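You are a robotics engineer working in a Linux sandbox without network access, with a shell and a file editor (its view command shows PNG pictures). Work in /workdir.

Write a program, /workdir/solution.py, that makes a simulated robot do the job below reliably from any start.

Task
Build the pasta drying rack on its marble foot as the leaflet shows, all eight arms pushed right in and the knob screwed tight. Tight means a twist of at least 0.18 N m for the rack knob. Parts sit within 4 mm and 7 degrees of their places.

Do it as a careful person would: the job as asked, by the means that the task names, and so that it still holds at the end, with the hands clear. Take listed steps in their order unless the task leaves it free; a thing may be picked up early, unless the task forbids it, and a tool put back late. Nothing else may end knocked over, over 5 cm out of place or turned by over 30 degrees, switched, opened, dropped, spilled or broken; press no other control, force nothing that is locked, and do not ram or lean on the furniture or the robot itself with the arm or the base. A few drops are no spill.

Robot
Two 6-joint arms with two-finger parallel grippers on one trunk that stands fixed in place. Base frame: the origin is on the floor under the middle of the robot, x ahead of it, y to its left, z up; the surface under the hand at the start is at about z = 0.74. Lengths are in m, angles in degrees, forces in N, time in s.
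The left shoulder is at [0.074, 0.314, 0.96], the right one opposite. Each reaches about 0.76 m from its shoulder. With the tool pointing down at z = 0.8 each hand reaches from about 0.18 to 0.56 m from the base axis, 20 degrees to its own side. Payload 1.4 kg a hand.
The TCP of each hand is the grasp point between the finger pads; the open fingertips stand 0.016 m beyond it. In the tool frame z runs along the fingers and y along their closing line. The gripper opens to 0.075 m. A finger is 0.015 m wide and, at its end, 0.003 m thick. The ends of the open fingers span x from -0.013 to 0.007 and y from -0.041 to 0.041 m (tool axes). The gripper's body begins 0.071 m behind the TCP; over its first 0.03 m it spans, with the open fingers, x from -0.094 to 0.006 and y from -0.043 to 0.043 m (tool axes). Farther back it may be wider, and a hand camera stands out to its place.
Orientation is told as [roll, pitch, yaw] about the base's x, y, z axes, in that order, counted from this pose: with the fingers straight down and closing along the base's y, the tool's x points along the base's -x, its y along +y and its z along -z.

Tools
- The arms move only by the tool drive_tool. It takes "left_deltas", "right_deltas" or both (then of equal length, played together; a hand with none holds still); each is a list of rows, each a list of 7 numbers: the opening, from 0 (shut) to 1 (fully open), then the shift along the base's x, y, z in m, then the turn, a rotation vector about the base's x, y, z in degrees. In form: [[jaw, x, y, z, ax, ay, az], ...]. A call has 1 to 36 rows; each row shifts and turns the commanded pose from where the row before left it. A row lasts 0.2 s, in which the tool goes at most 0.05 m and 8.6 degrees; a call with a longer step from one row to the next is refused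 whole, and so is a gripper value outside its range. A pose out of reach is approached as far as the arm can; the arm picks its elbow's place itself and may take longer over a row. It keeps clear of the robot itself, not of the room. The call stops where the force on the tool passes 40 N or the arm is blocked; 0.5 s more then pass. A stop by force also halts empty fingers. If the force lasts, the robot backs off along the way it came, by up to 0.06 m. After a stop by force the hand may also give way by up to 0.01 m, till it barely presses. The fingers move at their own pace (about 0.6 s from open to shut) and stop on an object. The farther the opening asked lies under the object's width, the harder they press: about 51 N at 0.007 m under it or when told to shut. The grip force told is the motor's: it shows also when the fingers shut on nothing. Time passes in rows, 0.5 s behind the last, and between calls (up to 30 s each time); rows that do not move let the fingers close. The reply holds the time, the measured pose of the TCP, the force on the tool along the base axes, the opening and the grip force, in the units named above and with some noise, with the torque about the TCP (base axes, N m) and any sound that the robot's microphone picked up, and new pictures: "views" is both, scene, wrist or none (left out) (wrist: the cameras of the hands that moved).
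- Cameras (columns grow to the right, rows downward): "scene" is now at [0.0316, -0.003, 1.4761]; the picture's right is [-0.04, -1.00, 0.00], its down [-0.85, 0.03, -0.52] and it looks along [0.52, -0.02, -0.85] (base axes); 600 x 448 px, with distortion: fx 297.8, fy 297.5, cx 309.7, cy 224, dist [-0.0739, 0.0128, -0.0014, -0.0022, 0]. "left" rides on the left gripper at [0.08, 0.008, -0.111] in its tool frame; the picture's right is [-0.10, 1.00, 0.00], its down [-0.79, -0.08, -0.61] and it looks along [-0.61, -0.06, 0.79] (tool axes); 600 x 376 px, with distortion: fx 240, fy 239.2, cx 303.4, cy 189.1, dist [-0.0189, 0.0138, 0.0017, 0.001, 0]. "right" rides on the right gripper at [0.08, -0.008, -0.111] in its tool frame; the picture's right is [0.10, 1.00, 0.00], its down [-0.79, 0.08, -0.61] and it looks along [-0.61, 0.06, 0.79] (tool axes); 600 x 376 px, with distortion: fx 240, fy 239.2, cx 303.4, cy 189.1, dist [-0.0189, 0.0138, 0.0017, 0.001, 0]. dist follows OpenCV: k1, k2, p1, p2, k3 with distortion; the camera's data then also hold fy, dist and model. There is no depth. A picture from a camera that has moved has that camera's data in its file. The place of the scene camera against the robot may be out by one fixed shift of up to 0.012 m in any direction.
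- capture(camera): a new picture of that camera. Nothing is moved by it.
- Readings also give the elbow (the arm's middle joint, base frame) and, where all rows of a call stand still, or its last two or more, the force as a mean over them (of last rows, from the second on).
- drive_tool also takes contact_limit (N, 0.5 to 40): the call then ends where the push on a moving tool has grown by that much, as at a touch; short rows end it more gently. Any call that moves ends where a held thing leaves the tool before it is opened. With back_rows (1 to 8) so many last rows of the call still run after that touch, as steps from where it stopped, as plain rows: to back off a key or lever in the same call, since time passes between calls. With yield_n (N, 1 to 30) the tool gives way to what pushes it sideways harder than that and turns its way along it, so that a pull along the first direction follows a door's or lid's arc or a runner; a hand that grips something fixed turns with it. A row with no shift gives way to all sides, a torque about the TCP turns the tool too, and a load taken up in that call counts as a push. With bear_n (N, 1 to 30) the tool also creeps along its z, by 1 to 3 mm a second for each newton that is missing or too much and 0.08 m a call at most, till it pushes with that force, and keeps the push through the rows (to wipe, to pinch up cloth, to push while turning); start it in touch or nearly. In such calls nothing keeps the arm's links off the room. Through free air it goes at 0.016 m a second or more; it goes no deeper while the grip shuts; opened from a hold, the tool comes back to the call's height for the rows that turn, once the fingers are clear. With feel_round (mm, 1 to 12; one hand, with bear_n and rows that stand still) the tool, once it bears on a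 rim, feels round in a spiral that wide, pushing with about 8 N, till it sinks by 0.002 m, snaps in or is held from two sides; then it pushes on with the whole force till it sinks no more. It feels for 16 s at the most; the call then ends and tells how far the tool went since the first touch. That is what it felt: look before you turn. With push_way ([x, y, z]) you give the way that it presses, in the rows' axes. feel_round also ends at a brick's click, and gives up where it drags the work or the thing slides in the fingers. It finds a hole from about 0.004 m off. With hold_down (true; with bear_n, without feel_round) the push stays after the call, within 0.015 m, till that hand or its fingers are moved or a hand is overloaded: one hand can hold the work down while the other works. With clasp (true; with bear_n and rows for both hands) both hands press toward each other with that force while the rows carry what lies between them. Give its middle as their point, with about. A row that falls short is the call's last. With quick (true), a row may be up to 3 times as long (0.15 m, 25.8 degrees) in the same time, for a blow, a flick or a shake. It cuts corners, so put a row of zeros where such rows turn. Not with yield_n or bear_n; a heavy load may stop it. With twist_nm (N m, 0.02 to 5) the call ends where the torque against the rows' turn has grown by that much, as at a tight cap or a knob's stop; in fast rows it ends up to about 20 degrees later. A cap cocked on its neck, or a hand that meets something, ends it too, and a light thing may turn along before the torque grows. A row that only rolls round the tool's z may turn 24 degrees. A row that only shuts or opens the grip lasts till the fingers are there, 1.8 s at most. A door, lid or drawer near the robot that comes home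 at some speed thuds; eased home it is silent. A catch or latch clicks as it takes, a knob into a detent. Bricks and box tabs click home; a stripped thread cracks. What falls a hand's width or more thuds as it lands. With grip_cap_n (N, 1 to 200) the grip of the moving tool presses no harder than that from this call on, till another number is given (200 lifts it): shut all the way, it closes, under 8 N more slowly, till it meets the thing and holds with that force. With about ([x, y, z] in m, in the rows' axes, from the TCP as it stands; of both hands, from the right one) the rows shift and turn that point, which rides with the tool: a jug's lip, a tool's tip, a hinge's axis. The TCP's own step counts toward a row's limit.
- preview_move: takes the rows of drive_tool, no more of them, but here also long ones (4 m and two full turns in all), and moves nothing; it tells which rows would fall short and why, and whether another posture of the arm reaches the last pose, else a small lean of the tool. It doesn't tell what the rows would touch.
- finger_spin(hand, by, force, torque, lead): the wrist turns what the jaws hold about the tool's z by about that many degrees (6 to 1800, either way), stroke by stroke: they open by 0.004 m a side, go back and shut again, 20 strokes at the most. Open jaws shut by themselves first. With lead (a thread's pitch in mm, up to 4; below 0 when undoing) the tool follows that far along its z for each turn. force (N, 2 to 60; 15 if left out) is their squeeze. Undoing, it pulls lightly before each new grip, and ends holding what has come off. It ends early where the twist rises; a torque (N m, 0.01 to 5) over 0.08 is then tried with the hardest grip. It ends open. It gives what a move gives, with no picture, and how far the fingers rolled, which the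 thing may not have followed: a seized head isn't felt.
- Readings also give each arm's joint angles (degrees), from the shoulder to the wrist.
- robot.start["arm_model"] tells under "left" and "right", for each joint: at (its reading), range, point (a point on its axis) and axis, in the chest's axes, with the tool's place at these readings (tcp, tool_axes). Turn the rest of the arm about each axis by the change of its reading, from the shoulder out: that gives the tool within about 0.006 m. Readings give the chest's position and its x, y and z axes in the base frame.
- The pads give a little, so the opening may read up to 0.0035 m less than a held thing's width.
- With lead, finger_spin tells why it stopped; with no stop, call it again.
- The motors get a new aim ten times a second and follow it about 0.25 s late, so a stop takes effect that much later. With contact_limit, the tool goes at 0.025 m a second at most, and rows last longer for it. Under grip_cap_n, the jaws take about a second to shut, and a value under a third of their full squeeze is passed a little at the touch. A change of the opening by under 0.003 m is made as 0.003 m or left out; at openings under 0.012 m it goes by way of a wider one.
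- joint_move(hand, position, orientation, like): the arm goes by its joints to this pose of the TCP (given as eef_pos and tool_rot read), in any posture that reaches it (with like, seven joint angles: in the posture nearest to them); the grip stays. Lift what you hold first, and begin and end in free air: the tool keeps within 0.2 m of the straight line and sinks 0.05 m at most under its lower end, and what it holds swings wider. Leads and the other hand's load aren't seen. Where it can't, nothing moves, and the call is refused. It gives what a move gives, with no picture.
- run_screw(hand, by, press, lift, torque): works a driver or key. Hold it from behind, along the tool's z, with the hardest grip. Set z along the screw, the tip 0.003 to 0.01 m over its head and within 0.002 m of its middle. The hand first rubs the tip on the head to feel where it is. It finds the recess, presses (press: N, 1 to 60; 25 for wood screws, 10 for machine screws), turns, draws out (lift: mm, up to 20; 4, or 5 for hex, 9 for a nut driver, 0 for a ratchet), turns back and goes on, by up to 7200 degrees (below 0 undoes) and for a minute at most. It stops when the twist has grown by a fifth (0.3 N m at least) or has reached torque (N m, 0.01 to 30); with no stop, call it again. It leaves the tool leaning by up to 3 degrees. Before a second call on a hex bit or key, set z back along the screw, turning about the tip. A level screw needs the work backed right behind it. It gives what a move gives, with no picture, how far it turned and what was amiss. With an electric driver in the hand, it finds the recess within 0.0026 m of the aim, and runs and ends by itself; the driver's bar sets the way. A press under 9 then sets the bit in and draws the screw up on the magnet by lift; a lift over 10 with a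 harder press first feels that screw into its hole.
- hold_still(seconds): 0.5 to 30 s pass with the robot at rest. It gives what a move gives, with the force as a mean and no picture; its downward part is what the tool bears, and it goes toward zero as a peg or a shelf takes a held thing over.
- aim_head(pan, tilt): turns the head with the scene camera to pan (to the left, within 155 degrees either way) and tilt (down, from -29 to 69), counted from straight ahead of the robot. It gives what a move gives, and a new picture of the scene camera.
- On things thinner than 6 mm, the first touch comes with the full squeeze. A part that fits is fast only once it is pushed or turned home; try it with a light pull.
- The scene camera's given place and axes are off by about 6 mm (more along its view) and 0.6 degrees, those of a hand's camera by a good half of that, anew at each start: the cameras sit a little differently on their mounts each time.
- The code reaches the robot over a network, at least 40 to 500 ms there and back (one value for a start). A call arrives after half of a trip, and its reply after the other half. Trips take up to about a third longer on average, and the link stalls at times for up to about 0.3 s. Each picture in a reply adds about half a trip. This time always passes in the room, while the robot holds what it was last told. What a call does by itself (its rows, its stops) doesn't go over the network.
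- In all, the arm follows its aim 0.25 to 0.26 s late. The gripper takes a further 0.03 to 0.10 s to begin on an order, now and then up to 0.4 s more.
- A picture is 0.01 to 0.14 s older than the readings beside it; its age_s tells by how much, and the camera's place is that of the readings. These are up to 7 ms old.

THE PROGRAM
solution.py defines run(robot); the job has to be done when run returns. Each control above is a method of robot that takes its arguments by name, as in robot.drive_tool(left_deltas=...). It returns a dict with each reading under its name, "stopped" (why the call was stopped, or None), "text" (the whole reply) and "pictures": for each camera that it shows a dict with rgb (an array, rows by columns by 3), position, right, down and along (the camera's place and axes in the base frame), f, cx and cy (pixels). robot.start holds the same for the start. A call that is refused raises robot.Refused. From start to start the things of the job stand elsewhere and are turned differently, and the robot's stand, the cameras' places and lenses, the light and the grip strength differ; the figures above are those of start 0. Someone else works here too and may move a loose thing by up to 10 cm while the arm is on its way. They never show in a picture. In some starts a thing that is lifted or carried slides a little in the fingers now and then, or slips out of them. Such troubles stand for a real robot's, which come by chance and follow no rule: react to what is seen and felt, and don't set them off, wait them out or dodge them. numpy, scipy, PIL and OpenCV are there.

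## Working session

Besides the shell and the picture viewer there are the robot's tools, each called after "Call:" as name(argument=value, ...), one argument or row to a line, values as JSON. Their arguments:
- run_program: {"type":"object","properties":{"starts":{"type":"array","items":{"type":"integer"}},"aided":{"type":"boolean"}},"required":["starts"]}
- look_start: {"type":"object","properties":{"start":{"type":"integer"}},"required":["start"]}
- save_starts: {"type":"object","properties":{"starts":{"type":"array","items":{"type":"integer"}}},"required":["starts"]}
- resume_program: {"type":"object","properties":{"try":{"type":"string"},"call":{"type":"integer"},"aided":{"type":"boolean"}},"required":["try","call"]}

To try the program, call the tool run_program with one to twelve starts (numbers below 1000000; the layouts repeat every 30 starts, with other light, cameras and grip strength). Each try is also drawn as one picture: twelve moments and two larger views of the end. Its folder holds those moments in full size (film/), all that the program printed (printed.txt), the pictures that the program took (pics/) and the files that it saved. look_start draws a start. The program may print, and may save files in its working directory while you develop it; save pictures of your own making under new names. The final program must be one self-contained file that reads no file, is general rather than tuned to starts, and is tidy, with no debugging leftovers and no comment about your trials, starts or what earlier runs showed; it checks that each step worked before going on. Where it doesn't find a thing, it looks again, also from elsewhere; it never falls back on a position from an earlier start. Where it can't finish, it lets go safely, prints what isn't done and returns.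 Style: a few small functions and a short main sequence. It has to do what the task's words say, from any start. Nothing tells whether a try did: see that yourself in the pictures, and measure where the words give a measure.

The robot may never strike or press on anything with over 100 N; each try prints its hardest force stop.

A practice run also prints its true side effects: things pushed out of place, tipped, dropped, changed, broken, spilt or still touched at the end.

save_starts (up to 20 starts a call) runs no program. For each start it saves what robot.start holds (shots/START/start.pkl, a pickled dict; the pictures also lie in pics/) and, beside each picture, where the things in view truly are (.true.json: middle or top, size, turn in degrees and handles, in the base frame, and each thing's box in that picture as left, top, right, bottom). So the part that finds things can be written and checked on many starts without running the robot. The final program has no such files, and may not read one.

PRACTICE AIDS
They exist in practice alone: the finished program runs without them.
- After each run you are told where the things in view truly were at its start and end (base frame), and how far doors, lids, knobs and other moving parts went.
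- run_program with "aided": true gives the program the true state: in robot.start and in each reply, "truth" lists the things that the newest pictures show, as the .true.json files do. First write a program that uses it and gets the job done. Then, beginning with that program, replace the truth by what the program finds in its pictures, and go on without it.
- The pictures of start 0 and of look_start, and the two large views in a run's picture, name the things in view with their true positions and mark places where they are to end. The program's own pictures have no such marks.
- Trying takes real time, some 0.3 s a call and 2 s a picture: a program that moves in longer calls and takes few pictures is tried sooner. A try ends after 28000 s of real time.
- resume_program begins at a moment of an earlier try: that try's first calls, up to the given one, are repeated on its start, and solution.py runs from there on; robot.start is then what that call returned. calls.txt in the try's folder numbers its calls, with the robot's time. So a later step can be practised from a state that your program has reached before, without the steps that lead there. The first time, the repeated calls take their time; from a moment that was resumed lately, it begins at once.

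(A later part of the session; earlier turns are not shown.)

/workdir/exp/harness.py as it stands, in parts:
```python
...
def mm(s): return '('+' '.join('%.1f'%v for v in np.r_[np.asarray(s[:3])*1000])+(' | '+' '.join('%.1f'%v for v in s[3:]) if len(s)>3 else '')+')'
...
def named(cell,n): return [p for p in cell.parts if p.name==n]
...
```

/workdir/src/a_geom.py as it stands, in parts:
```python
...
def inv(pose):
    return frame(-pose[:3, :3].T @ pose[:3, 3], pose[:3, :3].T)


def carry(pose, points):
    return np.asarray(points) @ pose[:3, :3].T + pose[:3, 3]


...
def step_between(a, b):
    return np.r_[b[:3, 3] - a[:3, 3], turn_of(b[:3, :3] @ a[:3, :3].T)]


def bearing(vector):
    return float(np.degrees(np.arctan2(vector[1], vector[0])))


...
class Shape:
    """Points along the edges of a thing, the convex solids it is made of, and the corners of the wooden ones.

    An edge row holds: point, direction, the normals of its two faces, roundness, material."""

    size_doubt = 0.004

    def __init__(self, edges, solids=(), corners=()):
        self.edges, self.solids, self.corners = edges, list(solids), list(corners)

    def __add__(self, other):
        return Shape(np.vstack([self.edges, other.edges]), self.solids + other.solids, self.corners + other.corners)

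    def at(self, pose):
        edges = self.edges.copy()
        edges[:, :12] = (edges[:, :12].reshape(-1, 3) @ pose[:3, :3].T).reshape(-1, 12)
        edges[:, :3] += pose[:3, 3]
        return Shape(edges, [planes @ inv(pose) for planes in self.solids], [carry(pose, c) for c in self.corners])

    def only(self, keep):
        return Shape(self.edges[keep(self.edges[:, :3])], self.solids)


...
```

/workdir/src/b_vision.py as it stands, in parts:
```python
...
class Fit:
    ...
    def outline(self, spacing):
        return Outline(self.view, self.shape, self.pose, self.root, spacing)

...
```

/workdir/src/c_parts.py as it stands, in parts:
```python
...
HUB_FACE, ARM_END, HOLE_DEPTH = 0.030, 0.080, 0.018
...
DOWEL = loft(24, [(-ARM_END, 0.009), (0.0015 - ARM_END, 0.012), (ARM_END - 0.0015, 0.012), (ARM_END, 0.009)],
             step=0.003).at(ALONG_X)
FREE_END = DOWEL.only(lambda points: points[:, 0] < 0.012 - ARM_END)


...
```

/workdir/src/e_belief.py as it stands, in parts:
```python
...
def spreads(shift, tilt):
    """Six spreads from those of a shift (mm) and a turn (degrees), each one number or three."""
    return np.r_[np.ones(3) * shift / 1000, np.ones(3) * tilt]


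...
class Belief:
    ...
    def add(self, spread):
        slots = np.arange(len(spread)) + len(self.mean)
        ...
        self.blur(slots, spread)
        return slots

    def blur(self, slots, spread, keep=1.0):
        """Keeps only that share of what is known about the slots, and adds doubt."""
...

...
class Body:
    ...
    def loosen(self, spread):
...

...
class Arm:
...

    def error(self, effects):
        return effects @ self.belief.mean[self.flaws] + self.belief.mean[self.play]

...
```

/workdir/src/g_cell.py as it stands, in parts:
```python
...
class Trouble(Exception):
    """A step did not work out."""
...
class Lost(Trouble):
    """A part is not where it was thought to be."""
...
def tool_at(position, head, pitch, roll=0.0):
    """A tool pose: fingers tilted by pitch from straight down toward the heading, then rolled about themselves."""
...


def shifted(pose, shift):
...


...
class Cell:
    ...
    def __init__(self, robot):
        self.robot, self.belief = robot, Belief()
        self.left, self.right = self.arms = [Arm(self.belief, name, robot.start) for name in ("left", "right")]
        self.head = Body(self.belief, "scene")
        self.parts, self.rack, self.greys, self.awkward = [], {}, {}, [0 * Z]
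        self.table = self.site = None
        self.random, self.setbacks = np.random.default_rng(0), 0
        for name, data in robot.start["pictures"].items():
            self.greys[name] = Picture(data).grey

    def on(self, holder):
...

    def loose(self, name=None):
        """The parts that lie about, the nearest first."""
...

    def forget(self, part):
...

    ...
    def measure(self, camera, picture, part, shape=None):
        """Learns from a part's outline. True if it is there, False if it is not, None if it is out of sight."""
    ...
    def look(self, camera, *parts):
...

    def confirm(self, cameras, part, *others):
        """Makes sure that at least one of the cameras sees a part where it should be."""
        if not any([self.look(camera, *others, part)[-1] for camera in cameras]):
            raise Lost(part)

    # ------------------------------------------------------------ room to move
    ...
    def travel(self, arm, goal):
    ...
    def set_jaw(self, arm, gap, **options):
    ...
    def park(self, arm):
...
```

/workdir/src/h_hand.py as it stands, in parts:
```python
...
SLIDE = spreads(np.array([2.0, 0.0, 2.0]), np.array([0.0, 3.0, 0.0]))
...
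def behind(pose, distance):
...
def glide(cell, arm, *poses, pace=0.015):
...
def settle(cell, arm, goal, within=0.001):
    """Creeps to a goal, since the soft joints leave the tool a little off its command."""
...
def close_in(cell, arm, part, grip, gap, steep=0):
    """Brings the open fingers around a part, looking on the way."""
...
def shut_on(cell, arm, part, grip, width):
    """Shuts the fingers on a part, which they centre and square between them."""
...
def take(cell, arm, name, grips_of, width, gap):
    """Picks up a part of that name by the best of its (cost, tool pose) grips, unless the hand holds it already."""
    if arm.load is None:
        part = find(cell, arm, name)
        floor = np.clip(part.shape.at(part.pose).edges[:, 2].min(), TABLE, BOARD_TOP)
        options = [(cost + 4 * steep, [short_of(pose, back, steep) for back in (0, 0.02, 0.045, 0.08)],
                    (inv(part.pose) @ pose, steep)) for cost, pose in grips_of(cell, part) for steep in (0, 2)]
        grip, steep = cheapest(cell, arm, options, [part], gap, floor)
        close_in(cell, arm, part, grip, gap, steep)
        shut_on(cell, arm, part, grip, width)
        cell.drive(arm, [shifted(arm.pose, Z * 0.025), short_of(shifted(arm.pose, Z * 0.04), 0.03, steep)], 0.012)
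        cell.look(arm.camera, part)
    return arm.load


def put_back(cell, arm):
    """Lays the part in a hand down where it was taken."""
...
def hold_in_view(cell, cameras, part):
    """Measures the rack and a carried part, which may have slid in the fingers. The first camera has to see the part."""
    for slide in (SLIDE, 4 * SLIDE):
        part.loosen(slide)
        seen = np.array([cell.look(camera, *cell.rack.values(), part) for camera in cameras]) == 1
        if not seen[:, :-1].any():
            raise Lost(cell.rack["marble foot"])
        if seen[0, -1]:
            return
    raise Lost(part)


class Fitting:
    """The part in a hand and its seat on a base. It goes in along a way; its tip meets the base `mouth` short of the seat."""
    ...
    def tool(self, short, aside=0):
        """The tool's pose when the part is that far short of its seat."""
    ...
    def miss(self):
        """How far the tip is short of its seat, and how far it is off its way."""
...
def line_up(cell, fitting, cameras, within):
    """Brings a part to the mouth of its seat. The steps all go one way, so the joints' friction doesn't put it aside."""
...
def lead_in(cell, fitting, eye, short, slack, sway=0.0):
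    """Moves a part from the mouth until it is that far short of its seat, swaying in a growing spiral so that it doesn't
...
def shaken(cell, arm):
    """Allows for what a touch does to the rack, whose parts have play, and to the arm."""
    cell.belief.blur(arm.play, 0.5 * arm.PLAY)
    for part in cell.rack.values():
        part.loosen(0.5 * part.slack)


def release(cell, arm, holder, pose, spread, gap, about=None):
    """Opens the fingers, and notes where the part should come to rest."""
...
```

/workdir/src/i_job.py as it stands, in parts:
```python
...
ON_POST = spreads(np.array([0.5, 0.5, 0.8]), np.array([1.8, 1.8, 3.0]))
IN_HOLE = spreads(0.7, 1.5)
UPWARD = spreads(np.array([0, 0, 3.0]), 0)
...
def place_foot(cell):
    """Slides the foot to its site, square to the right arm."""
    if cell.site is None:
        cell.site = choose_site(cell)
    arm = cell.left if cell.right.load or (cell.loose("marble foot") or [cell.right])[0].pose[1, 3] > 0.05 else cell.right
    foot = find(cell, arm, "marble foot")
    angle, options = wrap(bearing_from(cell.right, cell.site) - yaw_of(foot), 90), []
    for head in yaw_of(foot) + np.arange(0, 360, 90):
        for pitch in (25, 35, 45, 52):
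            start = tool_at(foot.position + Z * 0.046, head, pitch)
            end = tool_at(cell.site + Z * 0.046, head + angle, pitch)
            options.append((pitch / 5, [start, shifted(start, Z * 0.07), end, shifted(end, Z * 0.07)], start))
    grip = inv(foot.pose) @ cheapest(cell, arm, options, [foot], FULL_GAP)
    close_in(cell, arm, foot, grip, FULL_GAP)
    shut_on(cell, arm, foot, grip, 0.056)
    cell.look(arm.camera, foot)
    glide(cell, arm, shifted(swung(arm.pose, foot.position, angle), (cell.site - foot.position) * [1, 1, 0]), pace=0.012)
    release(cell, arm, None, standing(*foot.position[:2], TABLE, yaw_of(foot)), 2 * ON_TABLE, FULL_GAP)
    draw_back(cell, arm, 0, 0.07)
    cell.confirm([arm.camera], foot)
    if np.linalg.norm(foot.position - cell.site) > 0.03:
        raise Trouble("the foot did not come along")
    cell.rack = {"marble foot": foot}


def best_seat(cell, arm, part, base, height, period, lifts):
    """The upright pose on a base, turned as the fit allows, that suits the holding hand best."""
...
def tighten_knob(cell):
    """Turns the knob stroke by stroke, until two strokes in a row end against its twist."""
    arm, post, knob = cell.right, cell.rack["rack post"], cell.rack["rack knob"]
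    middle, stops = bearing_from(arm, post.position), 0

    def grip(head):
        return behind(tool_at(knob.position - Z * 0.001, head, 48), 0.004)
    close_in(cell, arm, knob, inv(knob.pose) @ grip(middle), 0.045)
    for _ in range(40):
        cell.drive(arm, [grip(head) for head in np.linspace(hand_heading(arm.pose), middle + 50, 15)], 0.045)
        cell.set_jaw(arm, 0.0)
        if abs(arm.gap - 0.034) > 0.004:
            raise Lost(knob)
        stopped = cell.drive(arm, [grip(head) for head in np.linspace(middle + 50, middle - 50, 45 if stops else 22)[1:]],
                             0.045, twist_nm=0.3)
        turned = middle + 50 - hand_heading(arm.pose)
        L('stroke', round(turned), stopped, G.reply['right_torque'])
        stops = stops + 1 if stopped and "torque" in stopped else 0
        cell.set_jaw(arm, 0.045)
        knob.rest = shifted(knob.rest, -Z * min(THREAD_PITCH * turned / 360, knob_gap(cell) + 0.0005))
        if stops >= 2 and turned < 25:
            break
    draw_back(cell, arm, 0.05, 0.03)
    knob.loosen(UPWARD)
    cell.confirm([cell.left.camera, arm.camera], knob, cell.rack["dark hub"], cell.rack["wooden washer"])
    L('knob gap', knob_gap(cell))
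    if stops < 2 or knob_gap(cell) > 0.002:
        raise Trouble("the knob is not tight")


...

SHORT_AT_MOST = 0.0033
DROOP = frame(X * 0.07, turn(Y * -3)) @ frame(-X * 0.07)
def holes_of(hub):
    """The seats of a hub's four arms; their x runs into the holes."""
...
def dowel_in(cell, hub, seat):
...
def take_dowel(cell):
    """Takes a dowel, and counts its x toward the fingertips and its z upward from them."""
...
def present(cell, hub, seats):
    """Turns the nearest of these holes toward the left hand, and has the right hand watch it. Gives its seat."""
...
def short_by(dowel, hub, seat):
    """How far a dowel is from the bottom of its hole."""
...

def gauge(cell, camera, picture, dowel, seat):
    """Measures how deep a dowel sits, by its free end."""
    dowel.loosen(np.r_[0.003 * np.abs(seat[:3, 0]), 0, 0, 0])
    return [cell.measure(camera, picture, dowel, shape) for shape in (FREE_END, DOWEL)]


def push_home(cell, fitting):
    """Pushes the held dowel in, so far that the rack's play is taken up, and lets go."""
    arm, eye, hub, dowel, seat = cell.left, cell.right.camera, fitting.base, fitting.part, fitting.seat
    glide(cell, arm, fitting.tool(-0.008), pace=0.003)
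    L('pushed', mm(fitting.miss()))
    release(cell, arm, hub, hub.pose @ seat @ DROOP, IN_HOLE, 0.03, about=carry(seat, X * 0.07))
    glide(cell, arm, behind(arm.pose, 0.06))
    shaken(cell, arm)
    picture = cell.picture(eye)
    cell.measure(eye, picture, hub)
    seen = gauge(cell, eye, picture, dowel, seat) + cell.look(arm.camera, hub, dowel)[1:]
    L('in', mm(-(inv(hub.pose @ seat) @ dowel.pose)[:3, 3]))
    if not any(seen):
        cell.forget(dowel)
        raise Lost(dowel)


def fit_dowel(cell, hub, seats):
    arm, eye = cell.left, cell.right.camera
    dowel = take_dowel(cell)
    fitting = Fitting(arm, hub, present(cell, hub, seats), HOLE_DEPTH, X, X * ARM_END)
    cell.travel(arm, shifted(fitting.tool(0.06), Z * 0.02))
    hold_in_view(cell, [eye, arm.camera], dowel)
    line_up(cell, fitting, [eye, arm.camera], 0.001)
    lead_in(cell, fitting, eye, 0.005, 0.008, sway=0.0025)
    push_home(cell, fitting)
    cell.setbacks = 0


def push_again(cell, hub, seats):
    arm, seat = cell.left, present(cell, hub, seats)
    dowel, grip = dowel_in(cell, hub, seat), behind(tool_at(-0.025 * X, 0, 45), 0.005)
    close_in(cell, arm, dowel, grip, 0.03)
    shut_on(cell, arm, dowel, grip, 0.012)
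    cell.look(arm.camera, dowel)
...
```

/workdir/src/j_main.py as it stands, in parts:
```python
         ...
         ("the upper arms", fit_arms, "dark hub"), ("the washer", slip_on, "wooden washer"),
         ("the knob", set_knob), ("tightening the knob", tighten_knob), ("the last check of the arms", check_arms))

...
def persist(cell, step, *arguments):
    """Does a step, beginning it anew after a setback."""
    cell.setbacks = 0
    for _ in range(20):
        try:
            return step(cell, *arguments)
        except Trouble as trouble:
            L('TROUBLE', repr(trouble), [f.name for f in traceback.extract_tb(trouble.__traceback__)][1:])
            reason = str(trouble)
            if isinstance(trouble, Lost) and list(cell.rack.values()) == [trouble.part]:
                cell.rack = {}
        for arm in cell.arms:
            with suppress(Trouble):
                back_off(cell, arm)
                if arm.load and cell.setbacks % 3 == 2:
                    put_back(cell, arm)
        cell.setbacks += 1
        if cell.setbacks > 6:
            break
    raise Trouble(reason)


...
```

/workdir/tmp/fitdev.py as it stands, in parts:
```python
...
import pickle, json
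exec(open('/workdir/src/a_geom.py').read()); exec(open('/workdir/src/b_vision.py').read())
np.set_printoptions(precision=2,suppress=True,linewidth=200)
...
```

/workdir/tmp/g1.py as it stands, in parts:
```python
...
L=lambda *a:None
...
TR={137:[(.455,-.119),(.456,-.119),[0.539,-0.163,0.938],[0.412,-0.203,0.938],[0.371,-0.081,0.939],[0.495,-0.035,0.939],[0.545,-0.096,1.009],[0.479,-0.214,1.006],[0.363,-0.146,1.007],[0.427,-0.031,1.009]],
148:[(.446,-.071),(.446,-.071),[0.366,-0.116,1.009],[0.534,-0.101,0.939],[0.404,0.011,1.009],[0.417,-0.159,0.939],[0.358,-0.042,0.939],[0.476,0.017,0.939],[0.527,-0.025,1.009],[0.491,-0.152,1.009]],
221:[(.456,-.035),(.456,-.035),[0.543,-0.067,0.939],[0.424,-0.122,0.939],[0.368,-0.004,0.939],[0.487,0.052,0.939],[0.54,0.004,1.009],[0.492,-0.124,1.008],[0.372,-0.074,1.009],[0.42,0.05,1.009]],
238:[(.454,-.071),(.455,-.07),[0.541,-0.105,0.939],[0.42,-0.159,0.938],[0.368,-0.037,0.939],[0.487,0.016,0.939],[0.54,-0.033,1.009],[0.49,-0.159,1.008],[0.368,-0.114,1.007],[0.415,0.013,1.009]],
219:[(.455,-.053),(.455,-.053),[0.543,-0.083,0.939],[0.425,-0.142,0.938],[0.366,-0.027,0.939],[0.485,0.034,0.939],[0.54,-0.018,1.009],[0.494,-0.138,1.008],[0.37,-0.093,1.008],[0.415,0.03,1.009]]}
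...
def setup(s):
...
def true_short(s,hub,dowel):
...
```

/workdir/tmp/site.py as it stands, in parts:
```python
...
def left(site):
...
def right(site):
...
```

View /workdir/tmp/a.png

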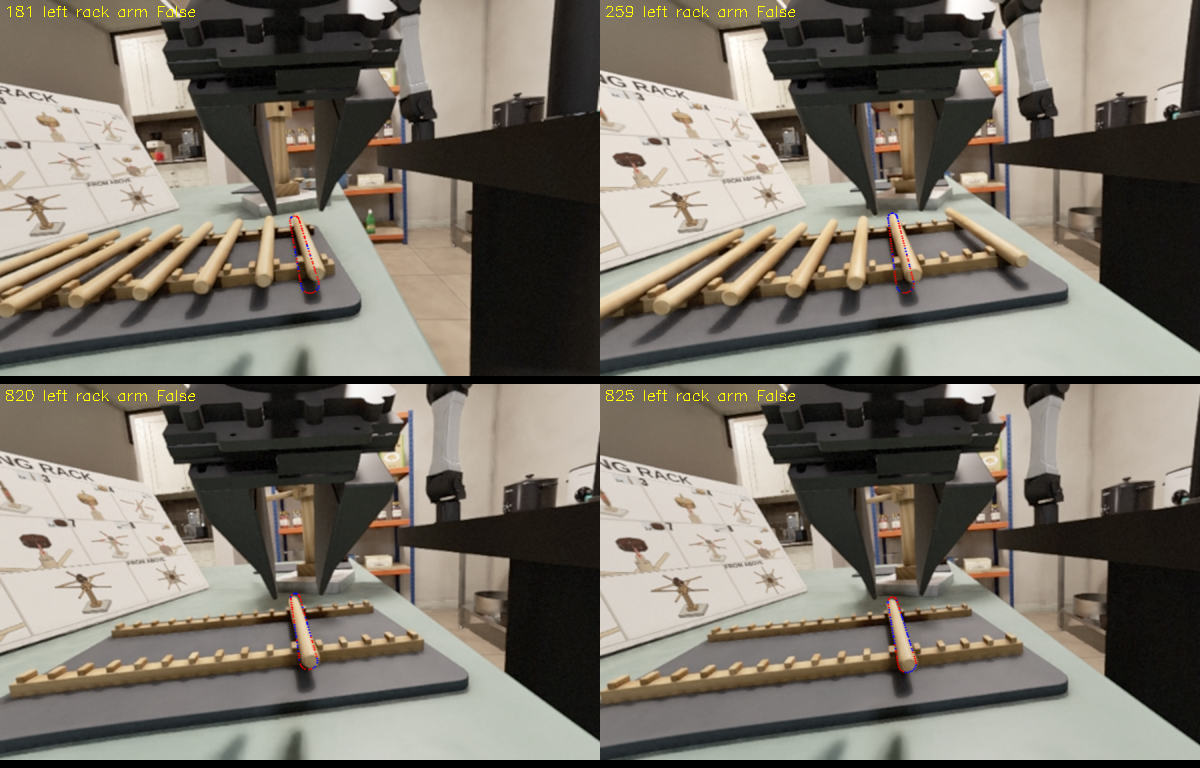

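```bash
cd /workdir && python3 - <<'E'
def sub(f,a,b):
    s=open(f).read(); assert s.count(a)==1,(f,a,s.count(a)); open(f,'w').write(s.replace(a,b))
sub('src/a_geom.py','''    size_doubt = 0.004
''','''    size_doubt, spacing = 0.004, 1.0
''')
sub('src/b_vision.py','self.pose, self.root, spacing)','self.pose, self.root, spacing * self.shape.spacing)')
sub('src/c_parts.py','''FREE_END = DOWEL.only(lambda points: points[:, 0] < 0.012 - ARM_END)
''','''FREE_END = DOWEL.only(lambda points: points[:, 0] < 0.016 - ARM_END)
FREE_END.spacing = 0.4
''')
sub('src/e_belief.py','''    def error(self, effects):''','''    def unsettle(self, share):
        """Allows for more play than usual."""
        self.belief.blur(self.play, share * self.PLAY)

    def error(self, effects):''')
sub('src/g_cell.py','''        if not any([self.look(camera, *others, part)[-1] for camera in cameras]):
            raise Lost(part)
''','''        for _ in range(2):
            if any([self.look(camera, *others, part)[-1] for camera in cameras]):
                return
            part.loosen(0.5 * part.slack)
            for camera in cameras:
                camera.holder.unsettle(2)
        raise Lost(part)
''')
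sub('src/g_cell.py','''        self.parts, self.rack, self.greys, self.awkward = [], {}, {}, [0 * Z]
''','''        self.parts, self.rack, self.right_in, self.greys, self.awkward = [], {}, set(), {}, [0 * Z]
''')
sub('src/h_hand.py','''        cell.look(arm.camera, part)
    return arm.load
''','''        picture = cell.picture(arm.camera)
        if cell.measure(arm.camera, picture, part) is False:
            part.loosen(5 * SLIDE)
            cell.measure(arm.camera, picture, part)
    return arm.load
''')
sub('src/h_hand.py','''    for slide in (SLIDE, 4 * SLIDE):
        part.loosen(slide)
''','''    for slide in (1, 4, 7):
        part.loosen(slide * SLIDE)
''')
sub('src/h_hand.py','''        if seen[0, -1]:
            return
''','''        if seen[0, -1]:
            return
        part.holder.unsettle(1)
''')
sub('src/h_hand.py','''    cell.belief.blur(arm.play, 0.5 * arm.PLAY)
''','''    arm.unsettle(0.5)
''')
sub('src/i_job.py','IN_HOLE = spreads(0.7, 1.5)','IN_HOLE = spreads(0.7, np.array([1.2, 1.2, 2.2]))')
sub('src/i_job.py','''    cell.rack = {"marble foot": foot}
''','''    cell.rack = {"marble foot": foot}
    if arm is cell.left:
        cell.park(arm)
''')
sub('src/i_job.py','''        return behind(tool_at(knob.position - Z * 0.001, head, 48), 0.004)
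''','''        return behind(tool_at(knob.position + Z * 0.0035, head, 48), 0.004)
''')
sub('src/i_job.py','''middle + 50, 15)], 0.045)
        cell.set_jaw(arm, 0.0)
''','''middle + 50, 15)], 0.045)
        cell.look(arm.camera, cell.rack["dark hub"], cell.rack["wooden washer"], knob)
        L('start', mm(step_between(arm.pose, grip(middle + 50))))
        settle(cell, arm, grip(middle + 50), 0.0018)
        cell.set_jaw(arm, 0.0)
''')
s=open('src/i_job.py').read()
s=s[:s.index('def gauge(')]+'''def gauge(cell, camera, picture, dowel, seat):
    """Measures how deep a dowel sits, by its free end. Tells whether the dowel was seen, and whether its end was."""
    whole = cell.measure(camera, picture, dowel)
    dowel.loosen(np.r_[0.004 * np.abs(seat[:3, 0]), 0, 0, 0])
    return whole, cell.measure(camera, picture, dowel, FREE_END)


def push_home(cell, fitting, limit):
    """Pushes the held dowel in, so far that the rack's play is taken up, and lets go."""
    arm, eye, hub, dowel, seat = cell.left, cell.right.camera, fitting.base, fitting.part, fitting.seat
    glide(cell, arm, fitting.tool(-0.008), pace=0.003)
    L('pushed', mm(fitting.miss()))
    release(cell, arm, hub, hub.pose @ seat @ DROOP, IN_HOLE, 0.03, about=carry(seat, X * 0.07))
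    glide(cell, arm, behind(arm.pose, 0.06))
    shaken(cell, arm)
    picture = cell.picture(eye)
    cell.measure(eye, picture, hub)
    whole, end = gauge(cell, eye, picture, dowel, seat)
    if not any([whole, end, cell.look(arm.camera, hub, dowel)[1]]):
        cell.forget(dowel)
        raise Lost(dowel)
    L('in', end, mm(-(inv(hub.pose @ seat) @ dowel.pose)[:3, 3]))
    if short_by(dowel, hub, seat) < limit and (end or limit > SHORT[0]):
        cell.right_in.add(dowel)


def fit_dowel(cell, hub, seats):
    arm, eye = cell.left, cell.right.camera
    dowel = take_dowel(cell)
    fitting = Fitting(arm, hub, present(cell, hub, seats), HOLE_DEPTH, X, X * ARM_END)
    cell.travel(arm, shifted(fitting.tool(0.06), Z * 0.02))
    hold_in_view(cell, [eye, arm.camera], dowel)
    line_up(cell, fitting, [eye, arm.camera], 0.001)
    lead_in(cell, fitting, eye, 0.005, 0.008, sway=0.0025)
    push_home(cell, fitting, SHORT[0])
    cell.setbacks = 0


def push_again(cell, hub, seats):
    """Takes a close look at a dowel that may stand out, and pushes it until it is right in."""
    arm, eye, seat = cell.left, cell.right.camera, present(cell, hub, seats)
    dowel, grip = dowel_in(cell, hub, seat), behind(tool_at(-0.025 * X, 0, 45), 0.005)
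    whole, end = gauge(cell, eye, cell.picture(eye), dowel, seat)
    L('close look', whole, end, short_by(dowel, hub, seat))
    if not whole and not end and not cell.look(cell.head, dowel)[0]:
        cell.forget(dowel)
        return
    if end and short_by(dowel, hub, seat) < 0.0012:
        cell.right_in.add(dowel)
    for limit in SHORT[1:]:
        if dowel not in cell.right_in:
            close_in(cell, arm, dowel, grip, 0.03)
            shut_on(cell, arm, dowel, grip, 0.012)
            arm.taken_at = None
            cell.look(arm.camera, dowel)
            push_home(cell, Fitting(arm, hub, seat, HOLE_DEPTH, X, X * ARM_END), limit)


def fit_arms(cell, name):
    """Fills the holes of a hub, and pushes again on any arm that is not known to be right in."""
    hub = cell.rack[name]
    for _ in range(14):
        dowels = [(dowel_in(cell, hub, seat), seat) for seat in holes_of(hub)]
        doubtful = [seat for dowel, seat in dowels if dowel and dowel not in cell.right_in]
        empty = [seat for dowel, seat in dowels if dowel is None]
        if doubtful and cell.left.load is None:
            push_again(cell, hub, doubtful)
        elif empty:
            fit_dowel(cell, hub, empty)
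        else:
            return
    raise Trouble(f"not all arms are right in the {name}")


def survey_arms(cell):
    """Looks at the whole rack from above, and notes the arms that may have worked loose."""
    for arm in cell.arms:
        cell.park(arm)
    picture = cell.picture(cell.head)
    for part in cell.on(cell.rack["marble foot"]):
        part.loosen(part.slack * [0.5, 0.5, 0.5, 0.3, 0.3, 1])
        cell.measure(cell.head, picture, part)
    for hub in cell.rack["light hub"], cell.rack["dark hub"]:
        for seat in holes_of(hub):
            dowel = dowel_in(cell, hub, seat)
            if dowel and not (all(gauge(cell, cell.head, picture, dowel, seat)) and short_by(dowel, hub, seat) < SHORT[1]):
                cell.right_in.discard(dowel)
            L('check', dowel and round(1000 * short_by(dowel, hub, seat), 1), dowel in cell.right_in)
'''
s=s.replace('SHORT_AT_MOST = 0.0033','SHORT = 0.0017, 0.0022, 0.003')
open('src/i_job.py','w').write(s)
sub('src/j_main.py','''("tightening the knob", tighten_knob), ("the last check of the arms", check_arms))''',
'''("tightening the knob", tighten_knob), ("checking the arms", survey_arms),
         ("the upper arms' last push", fit_arms, "dark hub"), ("the lower arms' last push", fit_arms, "light hub"))''')
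sub('src/j_main.py','''            reason = str(trouble)
''','''            reason, crowded = str(trouble), isinstance(trouble, OutOfReach)
''')
sub('src/j_main.py','''                if arm.load and cell.setbacks % 3 == 2:
                    put_back(cell, arm)
''','''                if arm.load and cell.setbacks % 3 == 2:
                    put_back(cell, arm)
                if crowded and not arm.load:
                    cell.park(arm)
''')
E
cat > tmp/g3.py <<'E'
exec(open('/workdir/tmp/g1.py').read().split("if __name__")[0])
for s in TR:
    cell,pics=setup(s); cell.right_in=set(named(cell,'rack arm')); cell.park=lambda a:None; cell.picture=lambda c:pics[0]
    for d in cell.right_in: d.slack=IN_HOLE
    survey_arms(cell); out=[]
    for name in('light hub','dark hub'):
        hub=cell.rack[name]
        for seat in holes_of(hub):
            d=dowel_in(cell,hub,seat); out.append('%s%d %.1f/%.1f%s'%(hub.name[0],bearing(d.position-hub.position),short_by(d,hub,seat)*1000,true_short(s,hub,d),'' if d in cell.right_in else '*'))
    print(s,' | '.join(out))
E
python3 tmp/g3.py
```

```text
137 l-28 0.8/2.8 | l63 2.0/1.0 | l155 -0.9/0.2 | l-118 3.5/2.4* | d14 0.3/-0.1 | d107 2.0/0.7 | d-163 2.8/4.8* | d-75 -0.7/5.7
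148 l-19 0.4/1.0 | l71 1.5/1.0 | l162 -0.9/0.7 | l-108 1.1/0.7 | d29 0.5/1.2 | d117 0.7/0.1 | d-150 -0.2/-0.2 | d-61 1.9/0.7
221 l-18 0.1/0.7 | l72 1.0/0.4 | l161 -0.5/1.3 | l-109 2.3/0.7* | d-67 2.2/4.0 | d26 0.4/0.6 | d114 1.7/0.3 | d-153 -0.4/0.6
238 l-21 0.1/1.4 | l69 0.7/1.0 | l159 -1.0/0.5 | l-111 2.7/2.3* | d-68 3.0/3.6* | d23 0.0/0.7 | d115 -0.0/0.1 | d-153 3.3/5.5*
219 l-108 2.4/1.9* | l-18 0.3/1.0 | l71 0.5/0.0 | l163 -1.0/0.7 | d-65 0.4/1.5 | d22 -0.1/-0.1 | d115 1.3/0.1 | d-154 -0.2/1.9
```

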